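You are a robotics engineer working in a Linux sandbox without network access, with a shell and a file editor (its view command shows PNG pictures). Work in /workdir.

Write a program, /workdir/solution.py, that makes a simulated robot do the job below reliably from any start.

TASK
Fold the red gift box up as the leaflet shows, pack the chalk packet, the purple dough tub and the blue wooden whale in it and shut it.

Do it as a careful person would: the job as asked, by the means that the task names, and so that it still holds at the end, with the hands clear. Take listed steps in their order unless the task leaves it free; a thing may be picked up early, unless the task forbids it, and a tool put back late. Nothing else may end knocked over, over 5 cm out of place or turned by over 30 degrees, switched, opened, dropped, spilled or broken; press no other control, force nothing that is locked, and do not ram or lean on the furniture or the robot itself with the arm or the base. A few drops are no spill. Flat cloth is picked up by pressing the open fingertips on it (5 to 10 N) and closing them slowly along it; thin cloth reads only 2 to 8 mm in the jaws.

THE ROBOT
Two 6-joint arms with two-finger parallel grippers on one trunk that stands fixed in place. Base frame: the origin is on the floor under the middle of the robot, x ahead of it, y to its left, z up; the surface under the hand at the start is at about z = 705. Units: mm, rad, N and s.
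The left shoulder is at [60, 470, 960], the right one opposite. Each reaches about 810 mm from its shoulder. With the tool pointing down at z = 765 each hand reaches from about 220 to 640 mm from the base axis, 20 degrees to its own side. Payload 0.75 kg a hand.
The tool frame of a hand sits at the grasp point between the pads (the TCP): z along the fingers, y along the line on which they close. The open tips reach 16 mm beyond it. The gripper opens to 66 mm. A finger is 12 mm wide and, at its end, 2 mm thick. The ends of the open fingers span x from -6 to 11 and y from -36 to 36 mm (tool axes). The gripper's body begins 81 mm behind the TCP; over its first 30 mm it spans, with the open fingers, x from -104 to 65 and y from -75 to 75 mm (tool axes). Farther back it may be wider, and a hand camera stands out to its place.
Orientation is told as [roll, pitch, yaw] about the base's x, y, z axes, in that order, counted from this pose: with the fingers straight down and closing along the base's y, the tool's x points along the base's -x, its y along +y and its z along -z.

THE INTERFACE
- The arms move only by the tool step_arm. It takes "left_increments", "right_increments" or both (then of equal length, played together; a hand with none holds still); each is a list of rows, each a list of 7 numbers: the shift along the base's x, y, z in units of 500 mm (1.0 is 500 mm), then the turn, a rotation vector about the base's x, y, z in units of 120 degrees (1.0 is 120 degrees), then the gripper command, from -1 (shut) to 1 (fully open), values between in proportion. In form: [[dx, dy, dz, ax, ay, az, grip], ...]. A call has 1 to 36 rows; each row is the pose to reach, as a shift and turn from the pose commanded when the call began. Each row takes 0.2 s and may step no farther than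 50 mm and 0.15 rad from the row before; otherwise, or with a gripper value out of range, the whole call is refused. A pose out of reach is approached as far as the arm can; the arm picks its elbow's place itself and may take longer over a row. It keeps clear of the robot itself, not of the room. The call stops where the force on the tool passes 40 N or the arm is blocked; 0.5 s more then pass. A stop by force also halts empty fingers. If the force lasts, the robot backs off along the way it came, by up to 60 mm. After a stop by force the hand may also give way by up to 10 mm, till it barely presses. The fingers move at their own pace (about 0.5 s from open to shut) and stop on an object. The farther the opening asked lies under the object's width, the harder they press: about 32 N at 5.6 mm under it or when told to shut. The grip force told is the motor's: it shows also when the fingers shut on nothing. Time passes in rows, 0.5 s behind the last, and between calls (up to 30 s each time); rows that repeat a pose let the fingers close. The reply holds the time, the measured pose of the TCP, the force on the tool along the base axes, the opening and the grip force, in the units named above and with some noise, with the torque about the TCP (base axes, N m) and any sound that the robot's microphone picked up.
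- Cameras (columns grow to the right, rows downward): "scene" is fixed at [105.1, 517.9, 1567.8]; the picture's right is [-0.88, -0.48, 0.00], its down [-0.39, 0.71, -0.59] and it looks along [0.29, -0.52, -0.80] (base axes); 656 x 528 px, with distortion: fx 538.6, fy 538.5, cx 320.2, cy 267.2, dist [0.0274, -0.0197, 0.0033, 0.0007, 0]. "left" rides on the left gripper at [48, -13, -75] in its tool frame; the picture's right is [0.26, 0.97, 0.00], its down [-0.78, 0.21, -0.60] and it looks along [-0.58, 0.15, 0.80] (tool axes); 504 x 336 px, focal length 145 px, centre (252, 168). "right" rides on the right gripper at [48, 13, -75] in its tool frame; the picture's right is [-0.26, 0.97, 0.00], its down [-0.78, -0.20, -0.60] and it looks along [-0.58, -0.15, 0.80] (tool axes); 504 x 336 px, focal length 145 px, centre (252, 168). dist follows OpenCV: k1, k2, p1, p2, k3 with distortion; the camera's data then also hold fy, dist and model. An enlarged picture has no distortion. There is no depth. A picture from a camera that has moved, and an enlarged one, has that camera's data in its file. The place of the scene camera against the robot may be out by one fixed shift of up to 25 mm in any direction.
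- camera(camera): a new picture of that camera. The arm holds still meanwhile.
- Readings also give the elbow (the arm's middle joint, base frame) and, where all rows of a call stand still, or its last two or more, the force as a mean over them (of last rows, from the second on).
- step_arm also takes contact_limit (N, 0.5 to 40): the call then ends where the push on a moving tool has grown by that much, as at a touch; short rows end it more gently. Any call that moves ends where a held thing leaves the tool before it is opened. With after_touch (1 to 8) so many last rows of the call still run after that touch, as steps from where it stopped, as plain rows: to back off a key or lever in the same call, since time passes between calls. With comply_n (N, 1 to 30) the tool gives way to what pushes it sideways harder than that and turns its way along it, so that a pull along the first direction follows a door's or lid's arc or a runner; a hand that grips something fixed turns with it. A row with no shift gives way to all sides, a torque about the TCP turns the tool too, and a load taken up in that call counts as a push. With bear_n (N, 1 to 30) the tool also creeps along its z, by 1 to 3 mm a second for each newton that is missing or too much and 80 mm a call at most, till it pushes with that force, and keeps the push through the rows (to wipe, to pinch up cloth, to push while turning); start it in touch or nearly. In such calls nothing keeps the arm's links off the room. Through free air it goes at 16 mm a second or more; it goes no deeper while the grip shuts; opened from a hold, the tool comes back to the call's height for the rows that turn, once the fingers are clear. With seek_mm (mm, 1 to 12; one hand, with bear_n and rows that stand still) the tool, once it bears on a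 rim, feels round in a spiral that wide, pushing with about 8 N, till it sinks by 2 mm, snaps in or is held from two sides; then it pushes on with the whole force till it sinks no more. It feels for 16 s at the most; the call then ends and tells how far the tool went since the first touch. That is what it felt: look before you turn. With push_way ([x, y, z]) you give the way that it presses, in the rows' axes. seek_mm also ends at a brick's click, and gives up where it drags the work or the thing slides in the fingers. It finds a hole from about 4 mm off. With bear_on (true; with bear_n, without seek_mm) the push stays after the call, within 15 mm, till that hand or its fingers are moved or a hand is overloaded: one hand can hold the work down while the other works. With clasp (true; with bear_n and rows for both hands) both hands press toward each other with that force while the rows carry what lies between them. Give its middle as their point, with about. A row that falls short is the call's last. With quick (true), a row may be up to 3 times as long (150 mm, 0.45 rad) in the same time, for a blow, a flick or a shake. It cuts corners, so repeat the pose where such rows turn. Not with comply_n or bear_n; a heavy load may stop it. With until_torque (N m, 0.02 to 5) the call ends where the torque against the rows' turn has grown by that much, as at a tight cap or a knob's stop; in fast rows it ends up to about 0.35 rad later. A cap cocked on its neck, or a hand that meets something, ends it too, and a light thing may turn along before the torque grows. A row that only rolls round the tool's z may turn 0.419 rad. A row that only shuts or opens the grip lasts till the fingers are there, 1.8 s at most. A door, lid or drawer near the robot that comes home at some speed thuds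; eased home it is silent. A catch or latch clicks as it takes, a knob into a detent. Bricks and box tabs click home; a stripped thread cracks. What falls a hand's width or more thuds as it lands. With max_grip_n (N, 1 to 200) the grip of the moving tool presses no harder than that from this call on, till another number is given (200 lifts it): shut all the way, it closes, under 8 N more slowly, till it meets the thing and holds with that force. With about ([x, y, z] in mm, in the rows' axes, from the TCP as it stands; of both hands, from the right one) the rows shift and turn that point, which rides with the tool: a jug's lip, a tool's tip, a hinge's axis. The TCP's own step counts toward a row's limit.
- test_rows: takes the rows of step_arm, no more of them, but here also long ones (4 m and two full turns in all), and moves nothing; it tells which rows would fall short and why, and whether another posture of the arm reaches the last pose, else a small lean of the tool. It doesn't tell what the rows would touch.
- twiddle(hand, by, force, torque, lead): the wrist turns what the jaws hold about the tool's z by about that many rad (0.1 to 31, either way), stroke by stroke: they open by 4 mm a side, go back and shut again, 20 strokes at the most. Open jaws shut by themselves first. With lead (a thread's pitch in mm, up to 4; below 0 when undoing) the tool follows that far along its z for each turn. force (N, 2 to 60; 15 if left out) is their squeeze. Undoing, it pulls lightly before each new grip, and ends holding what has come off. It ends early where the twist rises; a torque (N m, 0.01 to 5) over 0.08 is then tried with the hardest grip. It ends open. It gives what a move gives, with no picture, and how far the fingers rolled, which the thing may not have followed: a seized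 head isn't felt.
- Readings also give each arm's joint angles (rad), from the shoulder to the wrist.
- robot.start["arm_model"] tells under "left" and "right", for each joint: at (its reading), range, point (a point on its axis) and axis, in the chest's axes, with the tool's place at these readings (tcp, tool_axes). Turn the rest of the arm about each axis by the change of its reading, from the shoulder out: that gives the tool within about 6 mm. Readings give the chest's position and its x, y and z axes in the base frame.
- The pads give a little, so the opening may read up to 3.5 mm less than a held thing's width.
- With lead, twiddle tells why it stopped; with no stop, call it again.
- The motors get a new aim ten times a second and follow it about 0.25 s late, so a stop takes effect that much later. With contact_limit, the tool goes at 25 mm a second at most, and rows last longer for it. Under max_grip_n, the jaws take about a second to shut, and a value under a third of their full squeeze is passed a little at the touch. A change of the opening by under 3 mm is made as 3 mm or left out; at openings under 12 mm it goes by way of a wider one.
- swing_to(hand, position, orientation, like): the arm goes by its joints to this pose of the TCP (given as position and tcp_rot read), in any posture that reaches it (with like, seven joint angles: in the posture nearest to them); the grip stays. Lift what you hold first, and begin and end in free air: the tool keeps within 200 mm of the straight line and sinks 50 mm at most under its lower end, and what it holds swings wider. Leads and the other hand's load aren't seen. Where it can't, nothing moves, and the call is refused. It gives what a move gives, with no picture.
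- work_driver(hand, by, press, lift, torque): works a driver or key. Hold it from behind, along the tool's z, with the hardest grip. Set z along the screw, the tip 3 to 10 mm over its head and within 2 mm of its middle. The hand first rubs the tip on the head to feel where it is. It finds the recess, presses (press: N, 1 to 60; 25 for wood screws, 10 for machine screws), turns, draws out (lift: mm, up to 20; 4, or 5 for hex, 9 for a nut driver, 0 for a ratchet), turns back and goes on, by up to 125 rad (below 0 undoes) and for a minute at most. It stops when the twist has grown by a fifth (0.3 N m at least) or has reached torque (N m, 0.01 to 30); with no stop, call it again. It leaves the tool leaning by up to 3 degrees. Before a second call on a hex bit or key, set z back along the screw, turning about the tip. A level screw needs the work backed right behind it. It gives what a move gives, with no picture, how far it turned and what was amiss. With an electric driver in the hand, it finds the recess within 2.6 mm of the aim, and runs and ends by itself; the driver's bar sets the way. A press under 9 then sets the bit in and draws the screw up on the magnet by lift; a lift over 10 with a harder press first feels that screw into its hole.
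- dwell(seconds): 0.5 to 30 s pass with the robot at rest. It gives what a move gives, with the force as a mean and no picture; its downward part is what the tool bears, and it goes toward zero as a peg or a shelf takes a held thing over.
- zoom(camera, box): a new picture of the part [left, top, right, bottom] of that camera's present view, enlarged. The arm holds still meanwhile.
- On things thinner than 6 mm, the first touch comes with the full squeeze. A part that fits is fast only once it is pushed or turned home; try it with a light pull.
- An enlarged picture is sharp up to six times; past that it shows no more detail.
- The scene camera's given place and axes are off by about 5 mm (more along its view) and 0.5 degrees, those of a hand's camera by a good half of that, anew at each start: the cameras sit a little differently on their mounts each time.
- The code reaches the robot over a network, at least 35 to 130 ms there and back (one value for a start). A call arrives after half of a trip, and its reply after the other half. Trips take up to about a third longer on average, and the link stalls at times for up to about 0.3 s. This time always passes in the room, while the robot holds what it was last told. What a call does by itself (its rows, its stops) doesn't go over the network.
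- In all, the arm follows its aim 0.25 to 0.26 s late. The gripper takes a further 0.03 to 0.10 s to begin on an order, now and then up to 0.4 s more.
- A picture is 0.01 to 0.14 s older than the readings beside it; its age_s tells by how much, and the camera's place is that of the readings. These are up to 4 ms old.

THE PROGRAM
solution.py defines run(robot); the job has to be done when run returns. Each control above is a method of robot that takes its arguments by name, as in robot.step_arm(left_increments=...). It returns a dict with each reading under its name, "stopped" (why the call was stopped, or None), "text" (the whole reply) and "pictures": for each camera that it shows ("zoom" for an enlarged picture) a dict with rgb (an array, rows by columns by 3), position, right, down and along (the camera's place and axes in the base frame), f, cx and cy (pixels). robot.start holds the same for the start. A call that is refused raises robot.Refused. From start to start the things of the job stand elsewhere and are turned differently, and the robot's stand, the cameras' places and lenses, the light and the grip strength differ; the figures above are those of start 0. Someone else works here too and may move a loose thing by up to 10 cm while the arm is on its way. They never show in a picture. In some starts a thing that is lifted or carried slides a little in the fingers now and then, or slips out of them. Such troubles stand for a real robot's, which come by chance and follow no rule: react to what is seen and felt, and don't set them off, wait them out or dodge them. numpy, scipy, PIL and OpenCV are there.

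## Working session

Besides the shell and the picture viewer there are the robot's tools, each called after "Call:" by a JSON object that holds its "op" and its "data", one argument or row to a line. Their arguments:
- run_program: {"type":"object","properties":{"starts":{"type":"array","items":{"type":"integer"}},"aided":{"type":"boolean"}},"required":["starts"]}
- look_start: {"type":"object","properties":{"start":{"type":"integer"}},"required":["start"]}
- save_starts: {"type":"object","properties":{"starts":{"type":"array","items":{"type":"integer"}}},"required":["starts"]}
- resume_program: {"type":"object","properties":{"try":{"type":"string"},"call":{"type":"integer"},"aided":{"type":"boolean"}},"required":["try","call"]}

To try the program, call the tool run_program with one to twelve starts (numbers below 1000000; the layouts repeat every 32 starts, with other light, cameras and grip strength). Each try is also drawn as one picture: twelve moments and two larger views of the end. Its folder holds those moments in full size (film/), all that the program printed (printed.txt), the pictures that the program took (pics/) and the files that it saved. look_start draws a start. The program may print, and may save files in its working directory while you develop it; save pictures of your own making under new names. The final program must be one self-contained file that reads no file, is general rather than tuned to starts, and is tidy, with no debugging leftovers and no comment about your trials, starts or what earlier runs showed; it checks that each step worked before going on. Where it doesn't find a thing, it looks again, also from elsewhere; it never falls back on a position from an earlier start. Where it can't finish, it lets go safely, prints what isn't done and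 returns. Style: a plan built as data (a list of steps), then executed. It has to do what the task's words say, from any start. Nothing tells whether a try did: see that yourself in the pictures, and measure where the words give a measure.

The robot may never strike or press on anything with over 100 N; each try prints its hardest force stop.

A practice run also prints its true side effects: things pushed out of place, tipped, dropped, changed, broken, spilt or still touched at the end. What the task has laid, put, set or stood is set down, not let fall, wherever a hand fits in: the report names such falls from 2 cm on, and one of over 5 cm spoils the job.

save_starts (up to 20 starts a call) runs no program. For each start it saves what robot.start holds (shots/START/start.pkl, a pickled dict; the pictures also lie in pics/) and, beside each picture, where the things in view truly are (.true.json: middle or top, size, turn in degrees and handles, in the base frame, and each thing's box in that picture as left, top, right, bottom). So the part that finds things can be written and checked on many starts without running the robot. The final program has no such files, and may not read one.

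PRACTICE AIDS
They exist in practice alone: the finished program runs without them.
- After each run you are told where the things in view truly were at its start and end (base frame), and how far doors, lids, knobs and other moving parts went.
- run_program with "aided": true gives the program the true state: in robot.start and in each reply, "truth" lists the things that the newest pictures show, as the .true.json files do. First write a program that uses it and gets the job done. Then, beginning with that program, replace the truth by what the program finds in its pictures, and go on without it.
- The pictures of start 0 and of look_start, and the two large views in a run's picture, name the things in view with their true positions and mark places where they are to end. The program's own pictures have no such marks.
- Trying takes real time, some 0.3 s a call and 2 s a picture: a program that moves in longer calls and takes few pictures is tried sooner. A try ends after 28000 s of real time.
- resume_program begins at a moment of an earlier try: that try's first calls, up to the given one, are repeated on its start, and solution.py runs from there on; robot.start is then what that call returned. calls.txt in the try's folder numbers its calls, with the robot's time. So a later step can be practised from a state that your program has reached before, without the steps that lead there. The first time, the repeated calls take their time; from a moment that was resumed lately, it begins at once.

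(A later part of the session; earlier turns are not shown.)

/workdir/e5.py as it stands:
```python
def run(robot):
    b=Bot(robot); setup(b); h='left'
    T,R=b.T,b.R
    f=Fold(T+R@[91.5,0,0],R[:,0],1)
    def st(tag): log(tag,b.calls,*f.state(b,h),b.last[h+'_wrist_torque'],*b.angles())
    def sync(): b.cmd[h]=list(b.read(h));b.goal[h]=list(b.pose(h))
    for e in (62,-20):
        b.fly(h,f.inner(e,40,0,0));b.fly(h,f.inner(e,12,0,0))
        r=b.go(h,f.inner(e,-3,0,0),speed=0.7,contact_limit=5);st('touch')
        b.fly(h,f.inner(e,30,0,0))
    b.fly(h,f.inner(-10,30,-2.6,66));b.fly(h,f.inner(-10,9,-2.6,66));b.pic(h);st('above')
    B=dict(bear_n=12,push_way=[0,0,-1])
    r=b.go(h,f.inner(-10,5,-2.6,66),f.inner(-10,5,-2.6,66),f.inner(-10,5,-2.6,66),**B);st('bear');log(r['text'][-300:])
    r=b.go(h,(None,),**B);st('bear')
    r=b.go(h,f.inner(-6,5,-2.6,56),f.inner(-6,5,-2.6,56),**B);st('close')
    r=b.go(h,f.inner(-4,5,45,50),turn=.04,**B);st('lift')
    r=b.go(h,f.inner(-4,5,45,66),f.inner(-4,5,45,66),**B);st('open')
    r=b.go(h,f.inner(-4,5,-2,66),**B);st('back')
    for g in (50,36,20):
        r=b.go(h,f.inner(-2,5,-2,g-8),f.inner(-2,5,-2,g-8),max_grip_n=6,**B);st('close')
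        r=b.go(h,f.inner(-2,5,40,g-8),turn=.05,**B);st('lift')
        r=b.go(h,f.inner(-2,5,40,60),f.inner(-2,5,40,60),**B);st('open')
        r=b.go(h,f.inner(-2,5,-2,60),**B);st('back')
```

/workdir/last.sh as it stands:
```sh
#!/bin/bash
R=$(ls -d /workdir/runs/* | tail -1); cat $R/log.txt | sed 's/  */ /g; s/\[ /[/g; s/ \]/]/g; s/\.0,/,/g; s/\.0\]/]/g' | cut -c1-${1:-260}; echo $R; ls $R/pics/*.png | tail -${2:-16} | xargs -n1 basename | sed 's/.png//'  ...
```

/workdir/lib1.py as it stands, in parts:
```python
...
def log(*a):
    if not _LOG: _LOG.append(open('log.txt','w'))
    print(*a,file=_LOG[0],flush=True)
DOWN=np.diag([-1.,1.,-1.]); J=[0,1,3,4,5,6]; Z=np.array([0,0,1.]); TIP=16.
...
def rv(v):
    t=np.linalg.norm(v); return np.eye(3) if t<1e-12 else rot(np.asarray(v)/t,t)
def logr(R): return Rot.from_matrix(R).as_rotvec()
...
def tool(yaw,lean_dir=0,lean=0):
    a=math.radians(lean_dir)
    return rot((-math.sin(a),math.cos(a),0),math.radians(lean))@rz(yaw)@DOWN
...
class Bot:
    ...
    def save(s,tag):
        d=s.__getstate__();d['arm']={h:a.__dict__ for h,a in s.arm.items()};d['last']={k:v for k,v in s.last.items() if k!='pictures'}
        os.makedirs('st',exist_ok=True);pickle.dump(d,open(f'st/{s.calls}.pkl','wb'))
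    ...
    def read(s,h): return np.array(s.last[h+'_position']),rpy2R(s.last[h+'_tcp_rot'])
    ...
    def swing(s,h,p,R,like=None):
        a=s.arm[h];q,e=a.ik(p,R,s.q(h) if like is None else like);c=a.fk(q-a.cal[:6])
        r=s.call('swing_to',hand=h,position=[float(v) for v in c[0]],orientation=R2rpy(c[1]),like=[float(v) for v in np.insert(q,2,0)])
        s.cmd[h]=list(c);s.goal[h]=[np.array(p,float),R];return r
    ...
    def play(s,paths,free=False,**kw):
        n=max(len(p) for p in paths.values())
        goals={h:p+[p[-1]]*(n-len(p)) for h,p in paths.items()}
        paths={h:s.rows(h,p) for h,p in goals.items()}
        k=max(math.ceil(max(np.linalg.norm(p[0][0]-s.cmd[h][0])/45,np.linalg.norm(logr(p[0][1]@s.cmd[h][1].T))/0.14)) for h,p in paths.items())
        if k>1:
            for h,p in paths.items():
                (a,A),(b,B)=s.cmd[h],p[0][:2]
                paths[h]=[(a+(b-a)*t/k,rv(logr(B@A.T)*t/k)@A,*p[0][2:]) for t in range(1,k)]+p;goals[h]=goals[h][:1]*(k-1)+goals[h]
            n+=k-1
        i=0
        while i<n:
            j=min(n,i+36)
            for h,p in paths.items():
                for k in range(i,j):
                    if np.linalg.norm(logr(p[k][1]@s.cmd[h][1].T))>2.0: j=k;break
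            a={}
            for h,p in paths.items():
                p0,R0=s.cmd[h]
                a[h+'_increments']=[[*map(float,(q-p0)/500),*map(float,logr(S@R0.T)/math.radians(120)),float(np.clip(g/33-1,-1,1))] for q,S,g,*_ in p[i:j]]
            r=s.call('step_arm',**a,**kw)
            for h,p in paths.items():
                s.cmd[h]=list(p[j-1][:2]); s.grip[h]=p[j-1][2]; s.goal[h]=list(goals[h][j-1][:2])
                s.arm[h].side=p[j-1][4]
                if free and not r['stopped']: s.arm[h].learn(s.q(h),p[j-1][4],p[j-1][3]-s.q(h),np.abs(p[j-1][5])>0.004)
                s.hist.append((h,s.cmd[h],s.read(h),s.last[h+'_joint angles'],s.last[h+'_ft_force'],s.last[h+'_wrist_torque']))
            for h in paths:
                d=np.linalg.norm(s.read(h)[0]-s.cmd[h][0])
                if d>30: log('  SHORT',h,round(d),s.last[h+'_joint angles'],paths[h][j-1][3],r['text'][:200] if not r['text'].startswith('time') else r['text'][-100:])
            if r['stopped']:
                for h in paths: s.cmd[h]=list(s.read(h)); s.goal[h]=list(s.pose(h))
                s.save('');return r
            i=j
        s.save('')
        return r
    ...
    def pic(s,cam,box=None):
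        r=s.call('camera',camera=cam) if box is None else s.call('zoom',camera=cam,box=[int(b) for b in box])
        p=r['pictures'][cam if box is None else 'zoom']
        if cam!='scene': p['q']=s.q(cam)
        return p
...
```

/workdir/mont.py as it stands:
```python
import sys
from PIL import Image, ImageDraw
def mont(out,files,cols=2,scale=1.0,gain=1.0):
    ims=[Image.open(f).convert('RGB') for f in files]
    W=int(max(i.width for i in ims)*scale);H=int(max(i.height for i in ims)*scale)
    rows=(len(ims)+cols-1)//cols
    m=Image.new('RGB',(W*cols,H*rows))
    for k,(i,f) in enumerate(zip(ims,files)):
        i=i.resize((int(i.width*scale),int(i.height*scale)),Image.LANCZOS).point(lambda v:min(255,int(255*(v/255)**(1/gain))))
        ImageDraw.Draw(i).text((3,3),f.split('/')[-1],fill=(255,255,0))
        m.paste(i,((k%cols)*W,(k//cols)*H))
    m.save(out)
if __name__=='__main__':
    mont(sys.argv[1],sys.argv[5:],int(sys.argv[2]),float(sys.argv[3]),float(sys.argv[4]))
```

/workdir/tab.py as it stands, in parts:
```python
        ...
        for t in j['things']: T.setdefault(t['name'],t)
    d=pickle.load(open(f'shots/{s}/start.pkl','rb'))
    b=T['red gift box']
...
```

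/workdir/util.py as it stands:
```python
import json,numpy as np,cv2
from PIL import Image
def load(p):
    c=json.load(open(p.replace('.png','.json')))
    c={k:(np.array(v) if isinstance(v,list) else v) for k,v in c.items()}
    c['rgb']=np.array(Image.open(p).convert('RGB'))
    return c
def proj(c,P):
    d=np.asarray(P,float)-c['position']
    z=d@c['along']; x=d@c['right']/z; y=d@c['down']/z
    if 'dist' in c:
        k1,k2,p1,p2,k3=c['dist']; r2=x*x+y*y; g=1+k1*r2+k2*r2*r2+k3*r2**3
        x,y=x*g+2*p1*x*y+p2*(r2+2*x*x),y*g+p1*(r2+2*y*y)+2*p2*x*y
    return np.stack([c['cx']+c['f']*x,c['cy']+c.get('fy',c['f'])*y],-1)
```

Call:
{"op": "run_program", "data": {
  "starts": [1],
  "aided": true
}}

```text
start 1: the program crashed; ended at 33 s after 22 calls; force stops 0; side effects: none; picture: runs/010_start1/film.png
truly, at the start (base frame, mm): red gift box middle [394.0, 283.0, 706.0], turned 177.0 degrees; chalk packet middle [470.0, -182.0, 720.0], turned -91.0 degrees; red gift box inside top [394.0, 281.0, 708.0], turned 177.0 degrees; purple dough tub middle [384.0, -182.0, 725.0], turned -96.0 degrees; blue wooden whale middle [303.0, -158.0, 720.0], turned -104.0 degrees; red gift box lid flap middle [379.0, -8.0, 706.0], turned to 0.0 degrees (shut 90.0, open 0.0); tray of presents middle [385.0, -172.0, 712.0], turned -96.0 degrees; red gift box back wall middle [389.0, 181.0, 706.0], turned to -0.0 degrees (shut 90.0, open 0.0); red gift box lid middle [384.0, 84.0, 706.0], turned to 0.0 degrees (shut 90.0, open 0.0); red gift box right back ear middle [272.0, 187.0, 706.0], turned to 0.0 degrees (shut 90.0, open 0.0); red gift box right lid wing middle [277.0, 86.0, 706.0], turned to 0.0 degrees (shut 90.0, open 0.0); red gift box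 right side middle [277.0, 289.0, 706.0], turned to 0.0 degrees (shut 90.0, open 0.0); red gift box left back ear middle [505.0, 175.0, 706.0], turned to 0.0 degrees (shut 90.0, open 0.0); red gift box left lid wing middle [490.0, 75.0, 706.0], turned to 0.0 degrees (shut 90.0, open 0.0); red gift box left side middle [511.0, 277.0, 706.0], turned to 0.0 degrees (shut 90.0, open 0.0); red gift box front wall middle [399.0, 385.0, 706.0], turned to -0.0 degrees (shut 90.0, open 0.0)
truly, at the end (base frame, mm): red gift box middle [394.0, 283.0, 706.0], turned 177.0 degrees; chalk packet middle [470.0, -182.0, 720.0], turned -91.0 degrees; red gift box inside top [394.0, 281.0, 708.0], turned 177.0 degrees; purple dough tub middle [384.0, -182.0, 725.0], turned -96.0 degrees; blue wooden whale middle [303.0, -158.0, 720.0], turned -104.0 degrees; red gift box right side middle [277.0, 289.0, 706.0], turned to 0.0 degrees (shut 90.0, open 0.0); red gift box right back ear middle [272.0, 187.0, 706.0], turned to 0.0 degrees (shut 90.0, open 0.0); red gift box right front ear middle [282.0, 391.0, 706.0], turned to -0.0 degrees (shut 90.0, open 0.0); red gift box back wall middle [389.0, 181.0, 706.0], turned to -0.0 degrees (shut 90.0, open 0.0); red gift box front wall middle [399.0, 385.0, 706.0], turned to -0.0 degrees (shut 90.0, open 0.0); red gift box wall top middle [401.0, 414.0, 706.0], turned to -0.0 degrees (shut 90.0, open 0.0); red gift box right lid wing middle [277.0, 86.0, 706.0], turned to 0.0 degrees (shut 90.0, open 0.0); red gift box inner wall middle [402.0, 442.0, 706.0], turned to -0.0 degrees (shut 90.0, open 0.0); left birch drawer middle [381.0, 194.0, 591.0], slid to 0.0 (shut 0.0, open 304.0); red gift box lid middle [384.0, 84.0, 706.0],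 turned to 0.0 degrees (shut 90.0, open 0.0); red gift box left side middle [511.0, 277.0, 706.0], turned to 0.0 degrees (shut 90.0, open 0.0)
truly, parts that move: red gift box lid flap turns from 90 (shut) to 0 (open) degrees: 0 at the start, 0 to 0 on the way, 0 at the end; red gift box back wall turns from 90 (shut) to 0 (open) degrees: -0 at the start, -0 to -0 on the way, -0 at the end; red gift box lid turns from 90 (shut) to 0 (open) degrees: 0 at the start, 0 to 0 on the way, 0 at the end; red gift box right back ear turns from 90 (shut) to 0 (open) degrees: 0 at the start, 0 to 0 on the way, 0 at the end; red gift box right lid wing turns from 90 (shut) to 0 (open) degrees: 0 at the start, 0 to 0 on the way, 0 at the end; red gift box right side turns from 90 (shut) to 0 (open) degrees: 0 at the start, 0 to 0 on the way, 0 at the end; red gift box left back ear turns from 90 (shut) to 0 (open) degrees: 0 at the start, 0 to 0 on the way, 0 at the end; red gift box left lid wing turns from 90 (shut) to 0 (open) degrees: 0 at the start, 0 to 0 on the way, 0 at the end
Traceback (most recent call last):
  File "solution.py", line 261, in run
    b.fly(h,f.inner(e,30,0,0))
    ~~~~~^^^^^^^^^^^^^^^^^^^^^
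  File "solution.py", line 211, in fly
    return s.play({h:P},free=True,**kw)
           ~~~~~~^^^^^^^^^^^^^^^^^^^^^^
  File "solution.py", line 191, in play
    r=s.call('step_arm',**a,**kw)
  File "solution.py", line 139, in call
    r=getattr(s.r,name)(**kw);s.calls+=1;s.note(r)
Refused: row 2 steps farther than a row can; nothing moved
```

```bash
/workdir/last.sh 260 2
```

```text
cal left [-0.3 -0.3 0.1 0.5 0. -0.9] [0.4 -3.6 1.6] [-0.3 -0. 0.] [162, 137, 136, 128, 173, 255, 211] 0.21
 SHORT left 32 [0.766, 0.257, 0, 2.452, 0.012, 0.436, 2.166] [0.8 0.4 2.5 -0. 0.3 2.4]]
chest position: [0.1, -0.1, 959.9]
chest axes: [[1, 0, 0], [0, 1, 0], [0, 0, 1]]
 SHORT left 59 [0.766, 0.258, 0, 2.452, 0.012, 0.436, 2.166] [0.8 0.5 2.4 -0. 0.2 2.4]]
chest position: [0.1, -0.1, 959.9]
chest axes: [[1, 0, 0], [0, 1, 0], [0, 0, 1]]
touch 21 A [56.1 42.9 0.7] B [56.1 42.9] phi 0.3 gap 0.0 23.2 F [0.4, -0.8, 1.3] [0.02, 0.04, 0.01] [394, 283, 706] 177.0 0
/workdir/runs/010_start1
018_left 021_left 
```

```bash
cd /workdir; cat > e6.py <<'E'
def run(robot):
    b=Bot(robot); h='left'
    b.swing('right',np.array([330,-350,1000.]),DOWN)
    b.swing('left',np.array([400,250,850.]),DOWN)
    def test(pts):
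        p0,R0=b.cmd[h]
        r=robot.test_rows(left_increments=[[*map(float,(q-p0)/500),*map(float,logr(S@R0.T)/math.radians(120)),1] for q,S in pts])
        return r
    first=True
    for yaw in (0,87):
      for y in (0,150,290,400,470):
        out=[]
        for x in (200,220,240,260,280,300):
            r=test([(np.array([x,y,850.]),tool(yaw)),(np.array([x,y,721.]),tool(yaw))])
            if first: log(r);first=False
            t=r['text'];out.append(t[:150] if x in(200,) else t[:40])
        log(yaw,y,out)
    b.swing('left',np.array([200,620,1000.]),DOWN)
    b.pic('scene')
E
cat lib1.py e6.py > solution.py
```

```text
(no output)
```

Call:
{"op": "run_program", "data": {
  "starts": [18]
}}

```text
start 18: the program ran to its end; ended at 13 s after 64 calls; force stops 0; side effects: none; picture: runs/011_start18/film.png
truly, at the start (base frame, mm): red gift box middle [308.0, 161.0, 706.0], turned -148.0 degrees; chalk packet middle [402.0, -308.0, 720.0], turned -103.0 degrees; red gift box inside top [309.0, 159.0, 708.0], turned -148.0 degrees; purple dough tub middle [317.0, -291.0, 725.0], turned -108.0 degrees; blue wooden whale middle [242.0, -250.0, 720.0], turned -116.0 degrees; red gift box back wall middle [361.0, 74.0, 706.0], turned to -0.0 degrees (shut 90.0, open 0.0); tray of presents middle [320.0, -281.0, 712.0], turned -108.0 degrees; red gift box right back ear middle [261.0, 13.0, 706.0], turned to 0.0 degrees (shut 90.0, open 0.0); red gift box lid middle [412.0, -9.0, 706.0], turned to 0.0 degrees (shut 90.0, open 0.0); red gift box left back ear middle [461.0, 136.0, 706.0], turned to 0.0 degrees (shut 90.0, open 0.0); red gift box right side middle [208.0, 100.0, 706.0], turned to 0.0 degrees (shut 90.0, open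 0.0); red gift box right lid wing middle [323.0, -67.0, 706.0], turned to 0.0 degrees (shut 90.0, open 0.0); red gift box left side middle [408.0, 222.0, 706.0], turned to 0.0 degrees (shut 90.0, open 0.0); red gift box left lid wing middle [505.0, 44.0, 706.0], turned to 0.0 degrees (shut 90.0, open 0.0); red gift box front wall middle [254.0, 248.0, 706.0], turned to -0.0 degrees (shut 90.0, open 0.0); red gift box lid flap middle [461.0, -88.0, 706.0], turned to 0.0 degrees (shut 90.0, open 0.0)
truly, at the end (base frame, mm): red gift box middle [308.0, 161.0, 706.0], turned -148.0 degrees; chalk packet middle [402.0, -308.0, 720.0], turned -103.0 degrees; red gift box inside top [309.0, 159.0, 708.0], turned -148.0 degrees; purple dough tub middle [317.0, -291.0, 725.0], turned -108.0 degrees; blue wooden whale middle [242.0, -250.0, 720.0], turned -116.0 degrees; tray of presents middle [320.0, -281.0, 712.0], turned -108.0 degrees; green hexagon block middle [558.0, -349.0, 724.0], turned -39.0 degrees; glockenspiel mallet middle [462.0, -520.0, 713.0], turned -90.0 degrees; blue cylinder block middle [558.0, -243.0, 724.0], turned -73.0 degrees; yellow triangle block middle [585.0, -293.0, 724.0], turned -56.0 degrees; toy glockenspiel middle [550.0, -520.0, 718.0], turned -90.0 degrees; red cube block middle [580.0, -190.0, 721.0], turned -90.0 degrees; red gift box right lid wing middle [323.0, -67.0, 706.0], turned to 0.0 degrees (shut 90.0, open 0.0); red gift box lid flap middle [461.0, -88.0, 706.0], turned to 0.0 degrees (shut 90.0, open 0.0); blue stacking ring middle [535.0, -120.0, 714.0], turned -90.0 degrees; red gift box inner wall middle [224.0, 297.0, 706.0], turned to 0.0 degrees (shut 90.0, open 0.0)
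truly, parts that move: red gift box back wall turns from 90 (shut) to 0 (open) degrees: -0 at the start, -0 to -0 on the way, -0 at the end; red gift box right back ear turns from 90 (shut) to 0 (open) degrees: 0 at the start, 0 to 0 on the way, 0 at the end; red gift box lid turns from 90 (shut) to 0 (open) degrees: 0 at the start, 0 to 0 on the way, 0 at the end; red gift box left back ear turns from 90 (shut) to 0 (open) degrees: 0 at the start, 0 to 0 on the way, 0 at the end; red gift box right side turns from 90 (shut) to 0 (open) degrees: 0 at the start, 0 to 0 on the way, 0 at the end; red gift box right lid wing turns from 90 (shut) to 0 (open) degrees: 0 at the start, 0 to 0 on the way, 0 at the end; red gift box left side turns from 90 (shut) to 0 (open) degrees: 0 at the start, 0 to 0 on the way, 0 at the end; red gift box left lid wing turns from 90 (shut) to 0 (open) degrees: 0 at the start, 0 to 0 on the way, 0 at the end
```

```bash
/workdir/last.sh 420 2
```

```text
{'stopped': None, 'text': "left hand would fall short: row 2 (row 2: the arm would meet the robot's body; short by 76.0 mm and 0.0 rad; no clear posture reaches the last pose from here; it does with the tool turned by [0, 0.524, 0] rad about the base axes)", 'left hand would fall short': "row 2 (row 2: the arm would meet the robot's body; short by 76.0 mm and 0.0 rad; no clear posture reaches the last pose from here;
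0 0 ["left hand would fall short: row 2 (row 2: the arm would meet the robot's body; short by 76.0 mm and 0.0 rad; no clear posture reaches the last pose fr", 'left hand would fall short: row 2 (row 2', 'left hand would fall short: row 2 (row 2', 'every row is in reach', 'every row is in reach', 'every row is in reach']
0 150 ["left hand would fall short: row 2 (row 2: the arm would meet the robot's body; short by 76.0 mm and 0.0 rad; no clear posture reaches the last pose fr", 'left hand would fall short: row 2 (row 2', 'left hand would fall short: row 2 (row 2', 'every row is in reach', 'every row is in reach', 'every row is in reach']
0 290 ["left hand would fall short: row 2 (row 2: the arm would meet the robot's body; short by 76.0 mm and 0.0 rad; no clear posture reaches the last pose fr", 'left hand would fall short: row 2 (row 2', 'left hand would fall short: row 2 (row 2', 'every row is in reach', 'every row is in reach', 'every row is in reach']
0 400 ["left hand would fall short: row 2 (row 2: the arm would meet the robot's body; short by 89.0 mm and 0.0 rad; no clear posture reaches the last pose fr", 'left hand would fall short: row 2 (row 2', 'left hand would fall short: row 2 (row 2', 'every row is in reach', 'every row is in reach', 'every row is in reach']
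0 470 ["left hand would fall short: row 2 (row 2: the arm would meet the robot's body; short by 118.0 mm and 0.0 rad; no clear posture reaches the last pose f", 'left hand would fall short: row 2 (row 2', 'left hand would fall short: row 2 (row 2', 'every row is in reach', 'every row is in reach', 'every row is in reach']
87 0 ["left hand would fall short: row 1, 2 (row 1: the arm would meet the robot's body; short by 24.0 mm and 0.122 rad; no clear posture reaches the last po", 'left hand would fall short: row 2 (row 2', 'left hand would fall short: row 2 (row 2', 'every row is in reach', 'every row is in reach', 'every row is in reach']
87 150 ["left hand would fall short: row 1, 2 (row 1: the arm would meet the robot's body; short by 16.0 mm and 0.105 rad; no clear posture reaches the last po", 'left hand would fall short: row 2 (row 2', 'left hand would fall short: row 2 (row 2', 'every row is in reach', 'every row is in reach', 'every row is in reach']
87 290 ["left hand would fall short: row 1, 2 (row 1: the arm would meet the robot's body; short by 15.0 mm and 0.105 rad; no clear posture reaches the last po", 'left hand would fall short: row 2 (row 2', 'left hand would fall short: row 2 (row 2', 'every row is in reach', 'every row is in reach', 'every row is in reach']
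87 400 ["left hand would fall short: row 1, 2 (row 1: the arm would meet the robot's body; short by 19.0 mm and 0.105 rad; no clear posture reaches the last po", 'left hand would fall short: row 2 (row 2', 'left hand would fall short: row 2 (row 2', 'every row is in reach', 'every row is in reach', 'every row is in reach']
87 470 ["left hand would fall short: row 1, 2 (row 1: the arm would meet the robot's body; short by 35.0 mm and 0.175 rad; no clear posture reaches the last po", 'left hand would fall short: row 1, 2 (ro', 'left hand would fall short: row 2 (row 2', 'every row is in reach', 'every row is in reach', 'every row is in reach']
/workdir/runs/011_start18
000_scene 066_scene 
```

```bash
cd /workdir; python3 mont.py v/a.png 2 1.0 1.7 runs/011_start18/pics/066_scene.png shots/28/pics/000_scene.png shots/20/pics/000_scene.png shots/24/pics/000_scene.png
```

```text
(no output)
```

View /workdir/v/a.png

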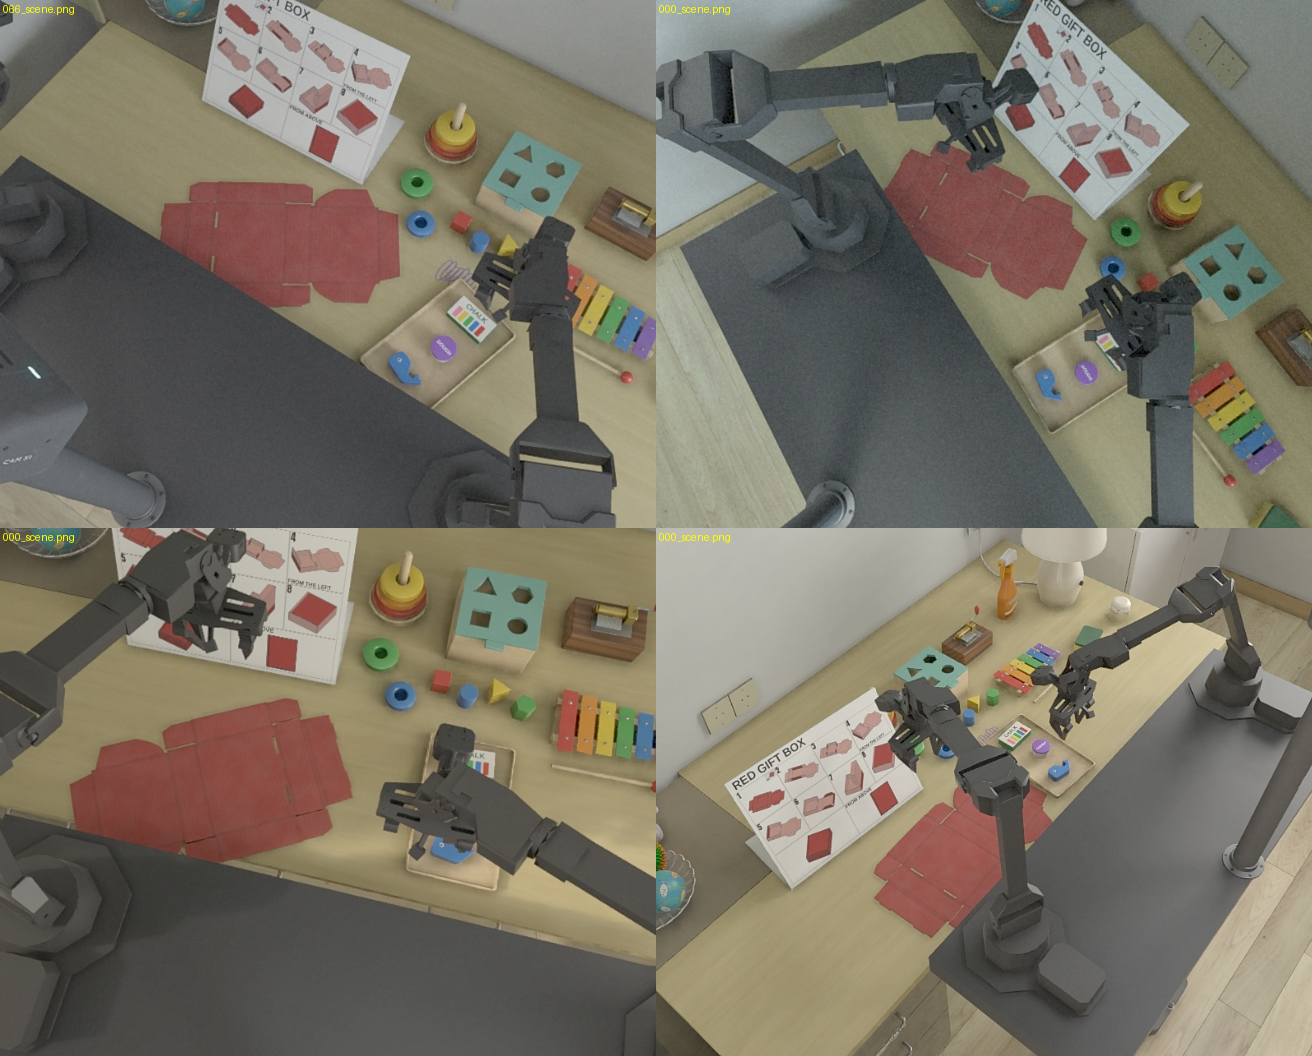

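```bash
cd /workdir; cat > t.py <<'E'
from util import *
import pickle
S=0.32
xs=np.arange(760,140,-1/S); ys=np.arange(720,-380,-1/S)
Y,X=np.meshgrid(ys,xs);P=np.stack([X,Y,0*X+706],-1)
ims=[]
for s in range(32):
    c=pickle.load(open(f'shots/{s}/start.pkl','rb'))['pictures']['scene']
    p=proj(c,P).astype('f4')-.5
    im=cv2.remap(c['rgb'],p[...,0],p[...,1],cv2.INTER_LINEAR); im=(255*(im/255.)**(1/1.6)).astype('u1')
    for x in (200,300,400,500,600,700):
        r=int((760-x)*S); im[r,::4]=255
        if s%5==0: cv2.putText(im,str(x),(0,r-1),0,0.3,(255,255,255))
    for y in (600,400,200,0,-200): im[::4,int((720-y)*S)]=255 if y else (0,255,255)
    cv2.putText(im,str(s),(325,15),0,0.5,(255,255,0),2)
    ims.append(im)
ims+=[0*im]*3
Image.fromarray(np.vstack([np.hstack(ims[i:i+5]) for i in range(0,35,5)])).save('v/a.png')
E
python3 t.py
```

```text
(no output)
```

View /workdir/v/a.png

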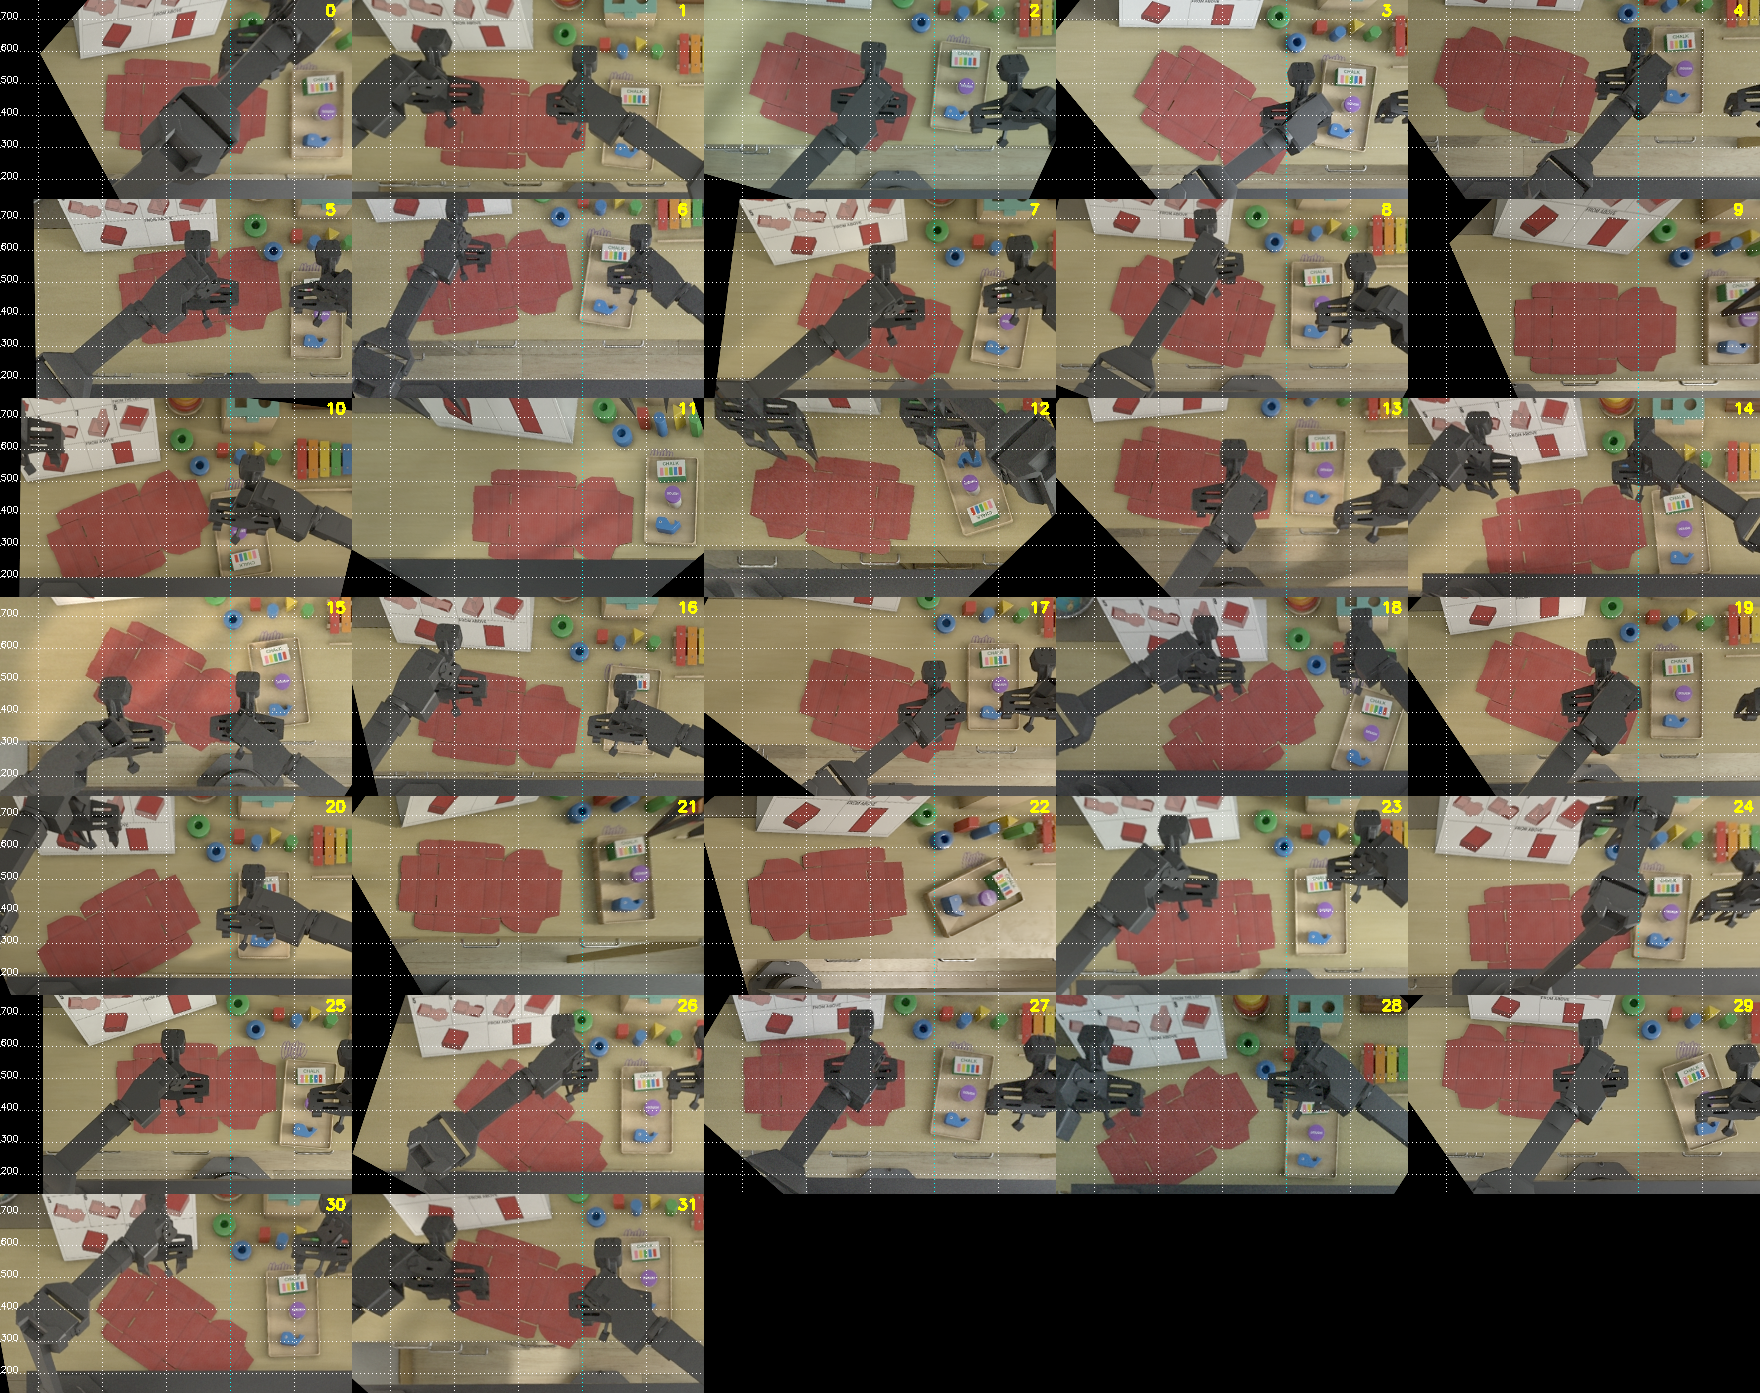

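```bash
cd /workdir; python3 - <<'E'
s=open('lib1.py').read()
a=s.index("        k=max(math.ceil(max(np.linalg.norm(p[0][0]");b=s.index("        i=0\n        while i<n")
s=s[:a]+"""        P={h:[] for h in paths};G={h:[] for h in paths}
        for i in range(n):
            pre={h:(p[i-1][:2] if i else s.cmd[h]) for h,p in paths.items()}
            k=max(1,max(math.ceil(max(np.linalg.norm(p[i][0]-pre[h][0])/47,np.linalg.norm(logr(p[i][1]@pre[h][1].T))/0.143)) for h,p in paths.items()))
            for h,p in paths.items():
                (a,A),(b,B)=pre[h],p[i][:2]
                P[h]+=[(a+(b-a)*t/k,rv(logr(B@A.T)*t/k)@A,*p[i][2:]) for t in range(1,k+1)];G[h]+=[goals[h][i]]*k
        paths,goals=P,G;n=len(P[h])
"""+s[b:]
s=s.replace(",r['text'][:200] if not r['text'].startswith('time') else r['text'][-100:])",")")
open('lib1.py','w').write(s)
E
sed -i "s/log(r\['text'\]\[-300:\])/log([k for k in r if not k.startswith(('left_','right_'))])/" e5.py; cat lib1.py e5.py > solution.py
```

```text
(no output)
```

Call:
{"op": "run_program", "data": {
  "starts": [21],
  "aided": true
}}

```text
start 21: the program ran to its end; ended at 85 s after 47 calls; force stops 1, the hardest at 40 N; side effects: gift box right side is still touched; picture: runs/012_start21/film.png
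truly, at the start (base frame, mm): red gift box middle [464.0, 389.0, 706.0], turned 176.0 degrees; chalk packet middle [569.0, -102.0, 720.0], turned -81.0 degrees; red gift box inside top [464.0, 388.0, 708.0], turned 176.0 degrees; purple dough tub middle [484.0, -118.0, 725.0], turned -86.0 degrees; blue wooden whale middle [400.0, -109.0, 720.0], turned -94.0 degrees; tray of presents middle [483.0, -108.0, 712.0], turned -86.0 degrees; red gift box lid middle [451.0, 191.0, 706.0], turned to 0.0 degrees (shut 90.0, open 0.0); red gift box right lid wing middle [344.0, 195.0, 706.0], turned to 0.0 degrees (shut 90.0, open 0.0); red gift box back wall middle [457.0, 287.0, 706.0], turned to -0.0 degrees (shut 90.0, open 0.0); red gift box lid flap middle [444.0, 98.0, 706.0], turned to 0.0 degrees (shut 90.0, open 0.0); red gift box right back ear middle [341.0, 296.0, 706.0], turned to 0.0 degrees (shut 90.0, open 0.0); red gift box left lid wing middle [557.0, 180.0, 706.0], turned to 0.0 degrees (shut 90.0, open 0.0); red gift box left back ear middle [574.0, 280.0, 706.0], turned to 0.0 degrees (shut 90.0, open 0.0); red gift box right side middle [348.0, 397.0, 706.0], turned to 0.0 degrees (shut 90.0, open 0.0); middle birch drawer middle [481.0, -178.0, 591.0], slid to 0.0 (shut 0.0, open 304.0); blue cylinder block middle [708.0, -93.0, 724.0], turned -73.0 degrees
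truly, at the end (base frame, mm): red gift box middle [466.0, 393.0, 706.0], turned 176.0 degrees; chalk packet middle [569.0, -102.0, 720.0], turned -81.0 degrees; red gift box inside top [466.0, 392.0, 708.0], turned 176.0 degrees; blue wooden whale middle [400.0, -109.0, 720.0], turned -94.0 degrees; red gift box right side middle [355.0, 400.0, 723.0], turned to 39.3 degrees (shut 90.0, open 0.0); red gift box right back ear middle [348.0, 299.0, 723.0], turned to 0.0 degrees (shut 90.0, open 0.0); red gift box right front ear middle [361.0, 503.0, 723.0], turned to 0.0 degrees (shut 90.0, open 0.0); red gift box back wall middle [459.0, 291.0, 706.0], turned to 0.0 degrees (shut 90.0, open 0.0); red gift box front wall middle [472.0, 495.0, 707.0], turned to 0.0 degrees (shut 90.0, open 0.0); red gift box wall top middle [474.0, 524.0, 707.0], turned to 0.0 degrees (shut 90.0, open 0.0); red gift box right lid wing middle [347.0, 198.0, 707.0], turned to 0.0 degrees (shut 90.0, open 0.0); red gift box inner wall middle [476.0, 553.0, 707.0], turned to 0.0 degrees (shut 90.0, open 0.0); red gift box lid middle [453.0, 195.0, 707.0], turned to -0.0 degrees (shut 90.0, open 0.0); red gift box left side middle [583.0, 386.0, 707.0], turned to 0.0 degrees (shut 90.0, open 0.0); left birch drawer middle [481.0, 244.0, 591.0], slid to 0.0 (shut 0.0, open 304.0); red gift box left back ear middle [576.0, 284.0, 707.0], turned to 0.1 degrees (shut 90.0, open 0.0)
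truly, parts that move: red gift box lid turns from 90 (shut) to 0 (open) degrees: 0 at the start, -0.1 to 0 on the way, -0 at the end; red gift box right lid wing turns from 90 (shut) to 0 (open) degrees: 0 at the start, 0 to 0 on the way, 0 at the end; red gift box back wall turns from 90 (shut) to 0 (open) degrees: -0 at the start, -0 to 0.1 on the way, 0 at the end; red gift box lid flap turns from 90 (shut) to 0 (open) degrees: 0 at the start, 0 to 0 on the way, 0 at the end; red gift box right back ear turns from 90 (shut) to 0 (open) degrees: 0 at the start, 0 to 0 on the way, 0 at the end; red gift box left lid wing turns from 90 (shut) to 0 (open) degrees: 0 at the start, 0 to 0 on the way, 0 at the end; red gift box left back ear turns from 90 (shut) to 0 (open) degrees: 0 at the start, 0 to 0.1 on the way, 0.1 at the end; red gift box right side turns from 90 (shut) to 0 (open) degrees: 0 at the start, -0.1 to 81 on the way, 39.3 at the end
```

```bash
/workdir/last.sh 260 2
```

```text
cal left [0.1 -2.2 3.1 0.9 -4.8 -2.] [1.9 -2.7 -1.8] [0. 0.2 0.1] [160, 135, 137, 118, 177, 249, 184] 0.27
 call 21 step_arm stopped in row 13 (left hand): the force on the tool changed by as much as was asked; the commanded pose now lies on the row's line, as far along as the tool got []
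touch 21 A [59.6 4.8 1.6] B [59.6 4.8] phi -0.1 gap 0.0 17.5 F [-0.5, 0.8, 5.5] [-0.01, -0.07, -0.02] [464, 389, 706] 176.0 0
 call 25 step_arm stopped in row 11 (left hand): the force on the tool changed by as much as was asked; the commanded pose now lies on the row's line, as far along as the tool got []
touch 25 A [-25.2 8. 2.] B [-25.2 8.] phi -0.8 gap 0.0 17.7 F [-1.4, 0.3, 3.3] [0.01, -0.05, -0.04] [466, 389, 706] 176.0 0
above 29 A [-10.3 12.3 0.1] B [55.7 9.4] phi -2.6 gap 66.1 0.0 F [-0.1, -0.3, 0.9] [0, 0.04, -0.03] [465, 389, 707] 176.0 0
 call 30 step_arm stopped in row 3 (left hand): the force on the tool passed its limit at 40 N (the readings are from after the stop); the commanded pose is now the measured one []
bear 30 A [-10.4 8.1 0.6] B [55.3 4.9] phi -2.8 gap 65.8 0.0 F [-0.1, -0.1, 5.5] [0.01, 0.17, -0.06] [465, 389, 707] 176.0 0
['stopped', 'text', 'time', "left joints allow a turn about the tool's z of", 'chest position', 'chest axes', 'stops so far', 'stopped in row 3 (left hand)', 'truth', 'pictures']
bear 31 A [-12.3 8.9 0.7] B [53.7 5.5] phi -3.0 gap 66.1 0.1 F [-0.9, 0, 1.6] [0, 0.04, -0.01] [465, 389, 707] 176.0 0
close 32 A [-9.5 8.2 0.7] B [47.5 5.] phi -3.1 gap 57.1 2.1 F [-6.8, 1.7, 20.7] [0.08, 0.68, -0.02] [468, 389, 707] 176.0 0
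lift 33 A [-10.8 11.1 2.3] B [24.1 45.] phi 44.2 gap 48.7 0.0 F [0.2, -0.4, 11.7] [-0.11, -0.21, 0.04] rs=16 [467, 389, 706] 176.0 0
open 34 A [-10.2 10.9 2.3] B [36.2 55.2] phi 43.7 gap 64.1 0.1 F [5.7, -1.7, 13.6] [-0.09, -0.26, 0.03] rs=16 [467, 389, 706] 176.0 0
back 35 A [-4.4 8. 0.2] B [61.4 5.5] phi -2.2 gap 65.8 0.3 F [1.7, -0.4, 0] [-0.01, -0.04, 0.01] rs=16 [467, 389, 706] 176.0 0
close 36 A [-9.5 7.9 0.1] B [43. 5.8] phi -2.3 gap 52.6 1.6 F [-2.3, -0.5, 3.9] [-0.01, -0.09, 0] rs=17 [469, 389, 706] 176.0 0
lift 37 A [-9.8 11.1 2.1] B [25. 39.3] phi 39.1 gap 44.8 6.2 F [-0.7, 0.6, 12.6] [0, -0.37, -0.07] rs=59 [471, 389, 706] 176.0 0
open 38 A [-8.7 10.3 1.8] B [37.7 47.4] phi 38.7 gap 59.4 0.0 F [6.1, -2.3, 8.4] [-0.11, -0.23, 0.01] rs=27 [470, 389, 706] 176.0 0
back 39 A [-3.9 7.7 0.1] B [55.9 5.3] phi -2.3 gap 59.9 0.1 F [1.8, -0.2, 1.3] [0.02, -0.08, 0.01] rs=27 [469, 390, 706] 176.0 0
close 40 A [-13.9 8. -0.] B [34.8 6.4] phi -1.9 gap 48.7 5.2 F [-4.8, 1, 9.1] [-0.01, -0.11, -0.1] rs=27 [473, 389, 706] 176.0 0
lift 41 A [-14.9 10.7 1.9] B [16.8 36.] phi 38.7 gap 40.6 4.1 F [1.8, 0.7, 12.1] [-0.06, -0.39, 0] rs=69 [475, 389, 706] 176.0 0
open 42 A [-6.8 10.6 0.5] B [39.1 47.8] phi 39.1 gap 59.1 0.1 F [5.3, -1.7, 5.5] [-0.06, -0.13, 0.03] rs=33 [467, 391, 706] 176.0 0
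back 43 A [-2.3 7.8 -0.8] B [57.2 5.6] phi -2.2 gap 59.6 0.1 F [0.4, 1, 0.5] [0.03, -0.04, 0.05] rs=33 [467, 391, 706] 176.0 0
close 44 A [-21.8 8.8 0.3] B [26.6 7.] phi -2.1 gap 48.4 0.1 F [-1.6, 0.2, 0.4] [0.01, -0.02, -0.01] rs=32 [479, 390, 706] 176.0 0
lift 45 A [-21.6 10.7 1.7] B [5.3 31.9] phi 38.3 gap 34.2 4.4 F [4, -1.7, 12.4] [0.05, -0.49, -0.07] rs=81 [481, 389, 706] 175.0 0
open 46 A [-4.9 10.6 -0.5] B [41.4 48.7] phi 39.5 gap 59.9 0.2 F [4.8, -0.4, 4] [-0.04, -0.08, 0.03] rs=39 [466, 394, 706] 176.0 0
back 47 A [-1. 7.5 -1.7] B [58.8 5.3] phi -2.1 gap 59.9 0.2 F [0.9, 0.9, 0.8] [-0.01, -0.05, 0.08] rs=39 [466, 393, 706] 176.0 0
/workdir/runs/012_start21
021_left 035_left 
```

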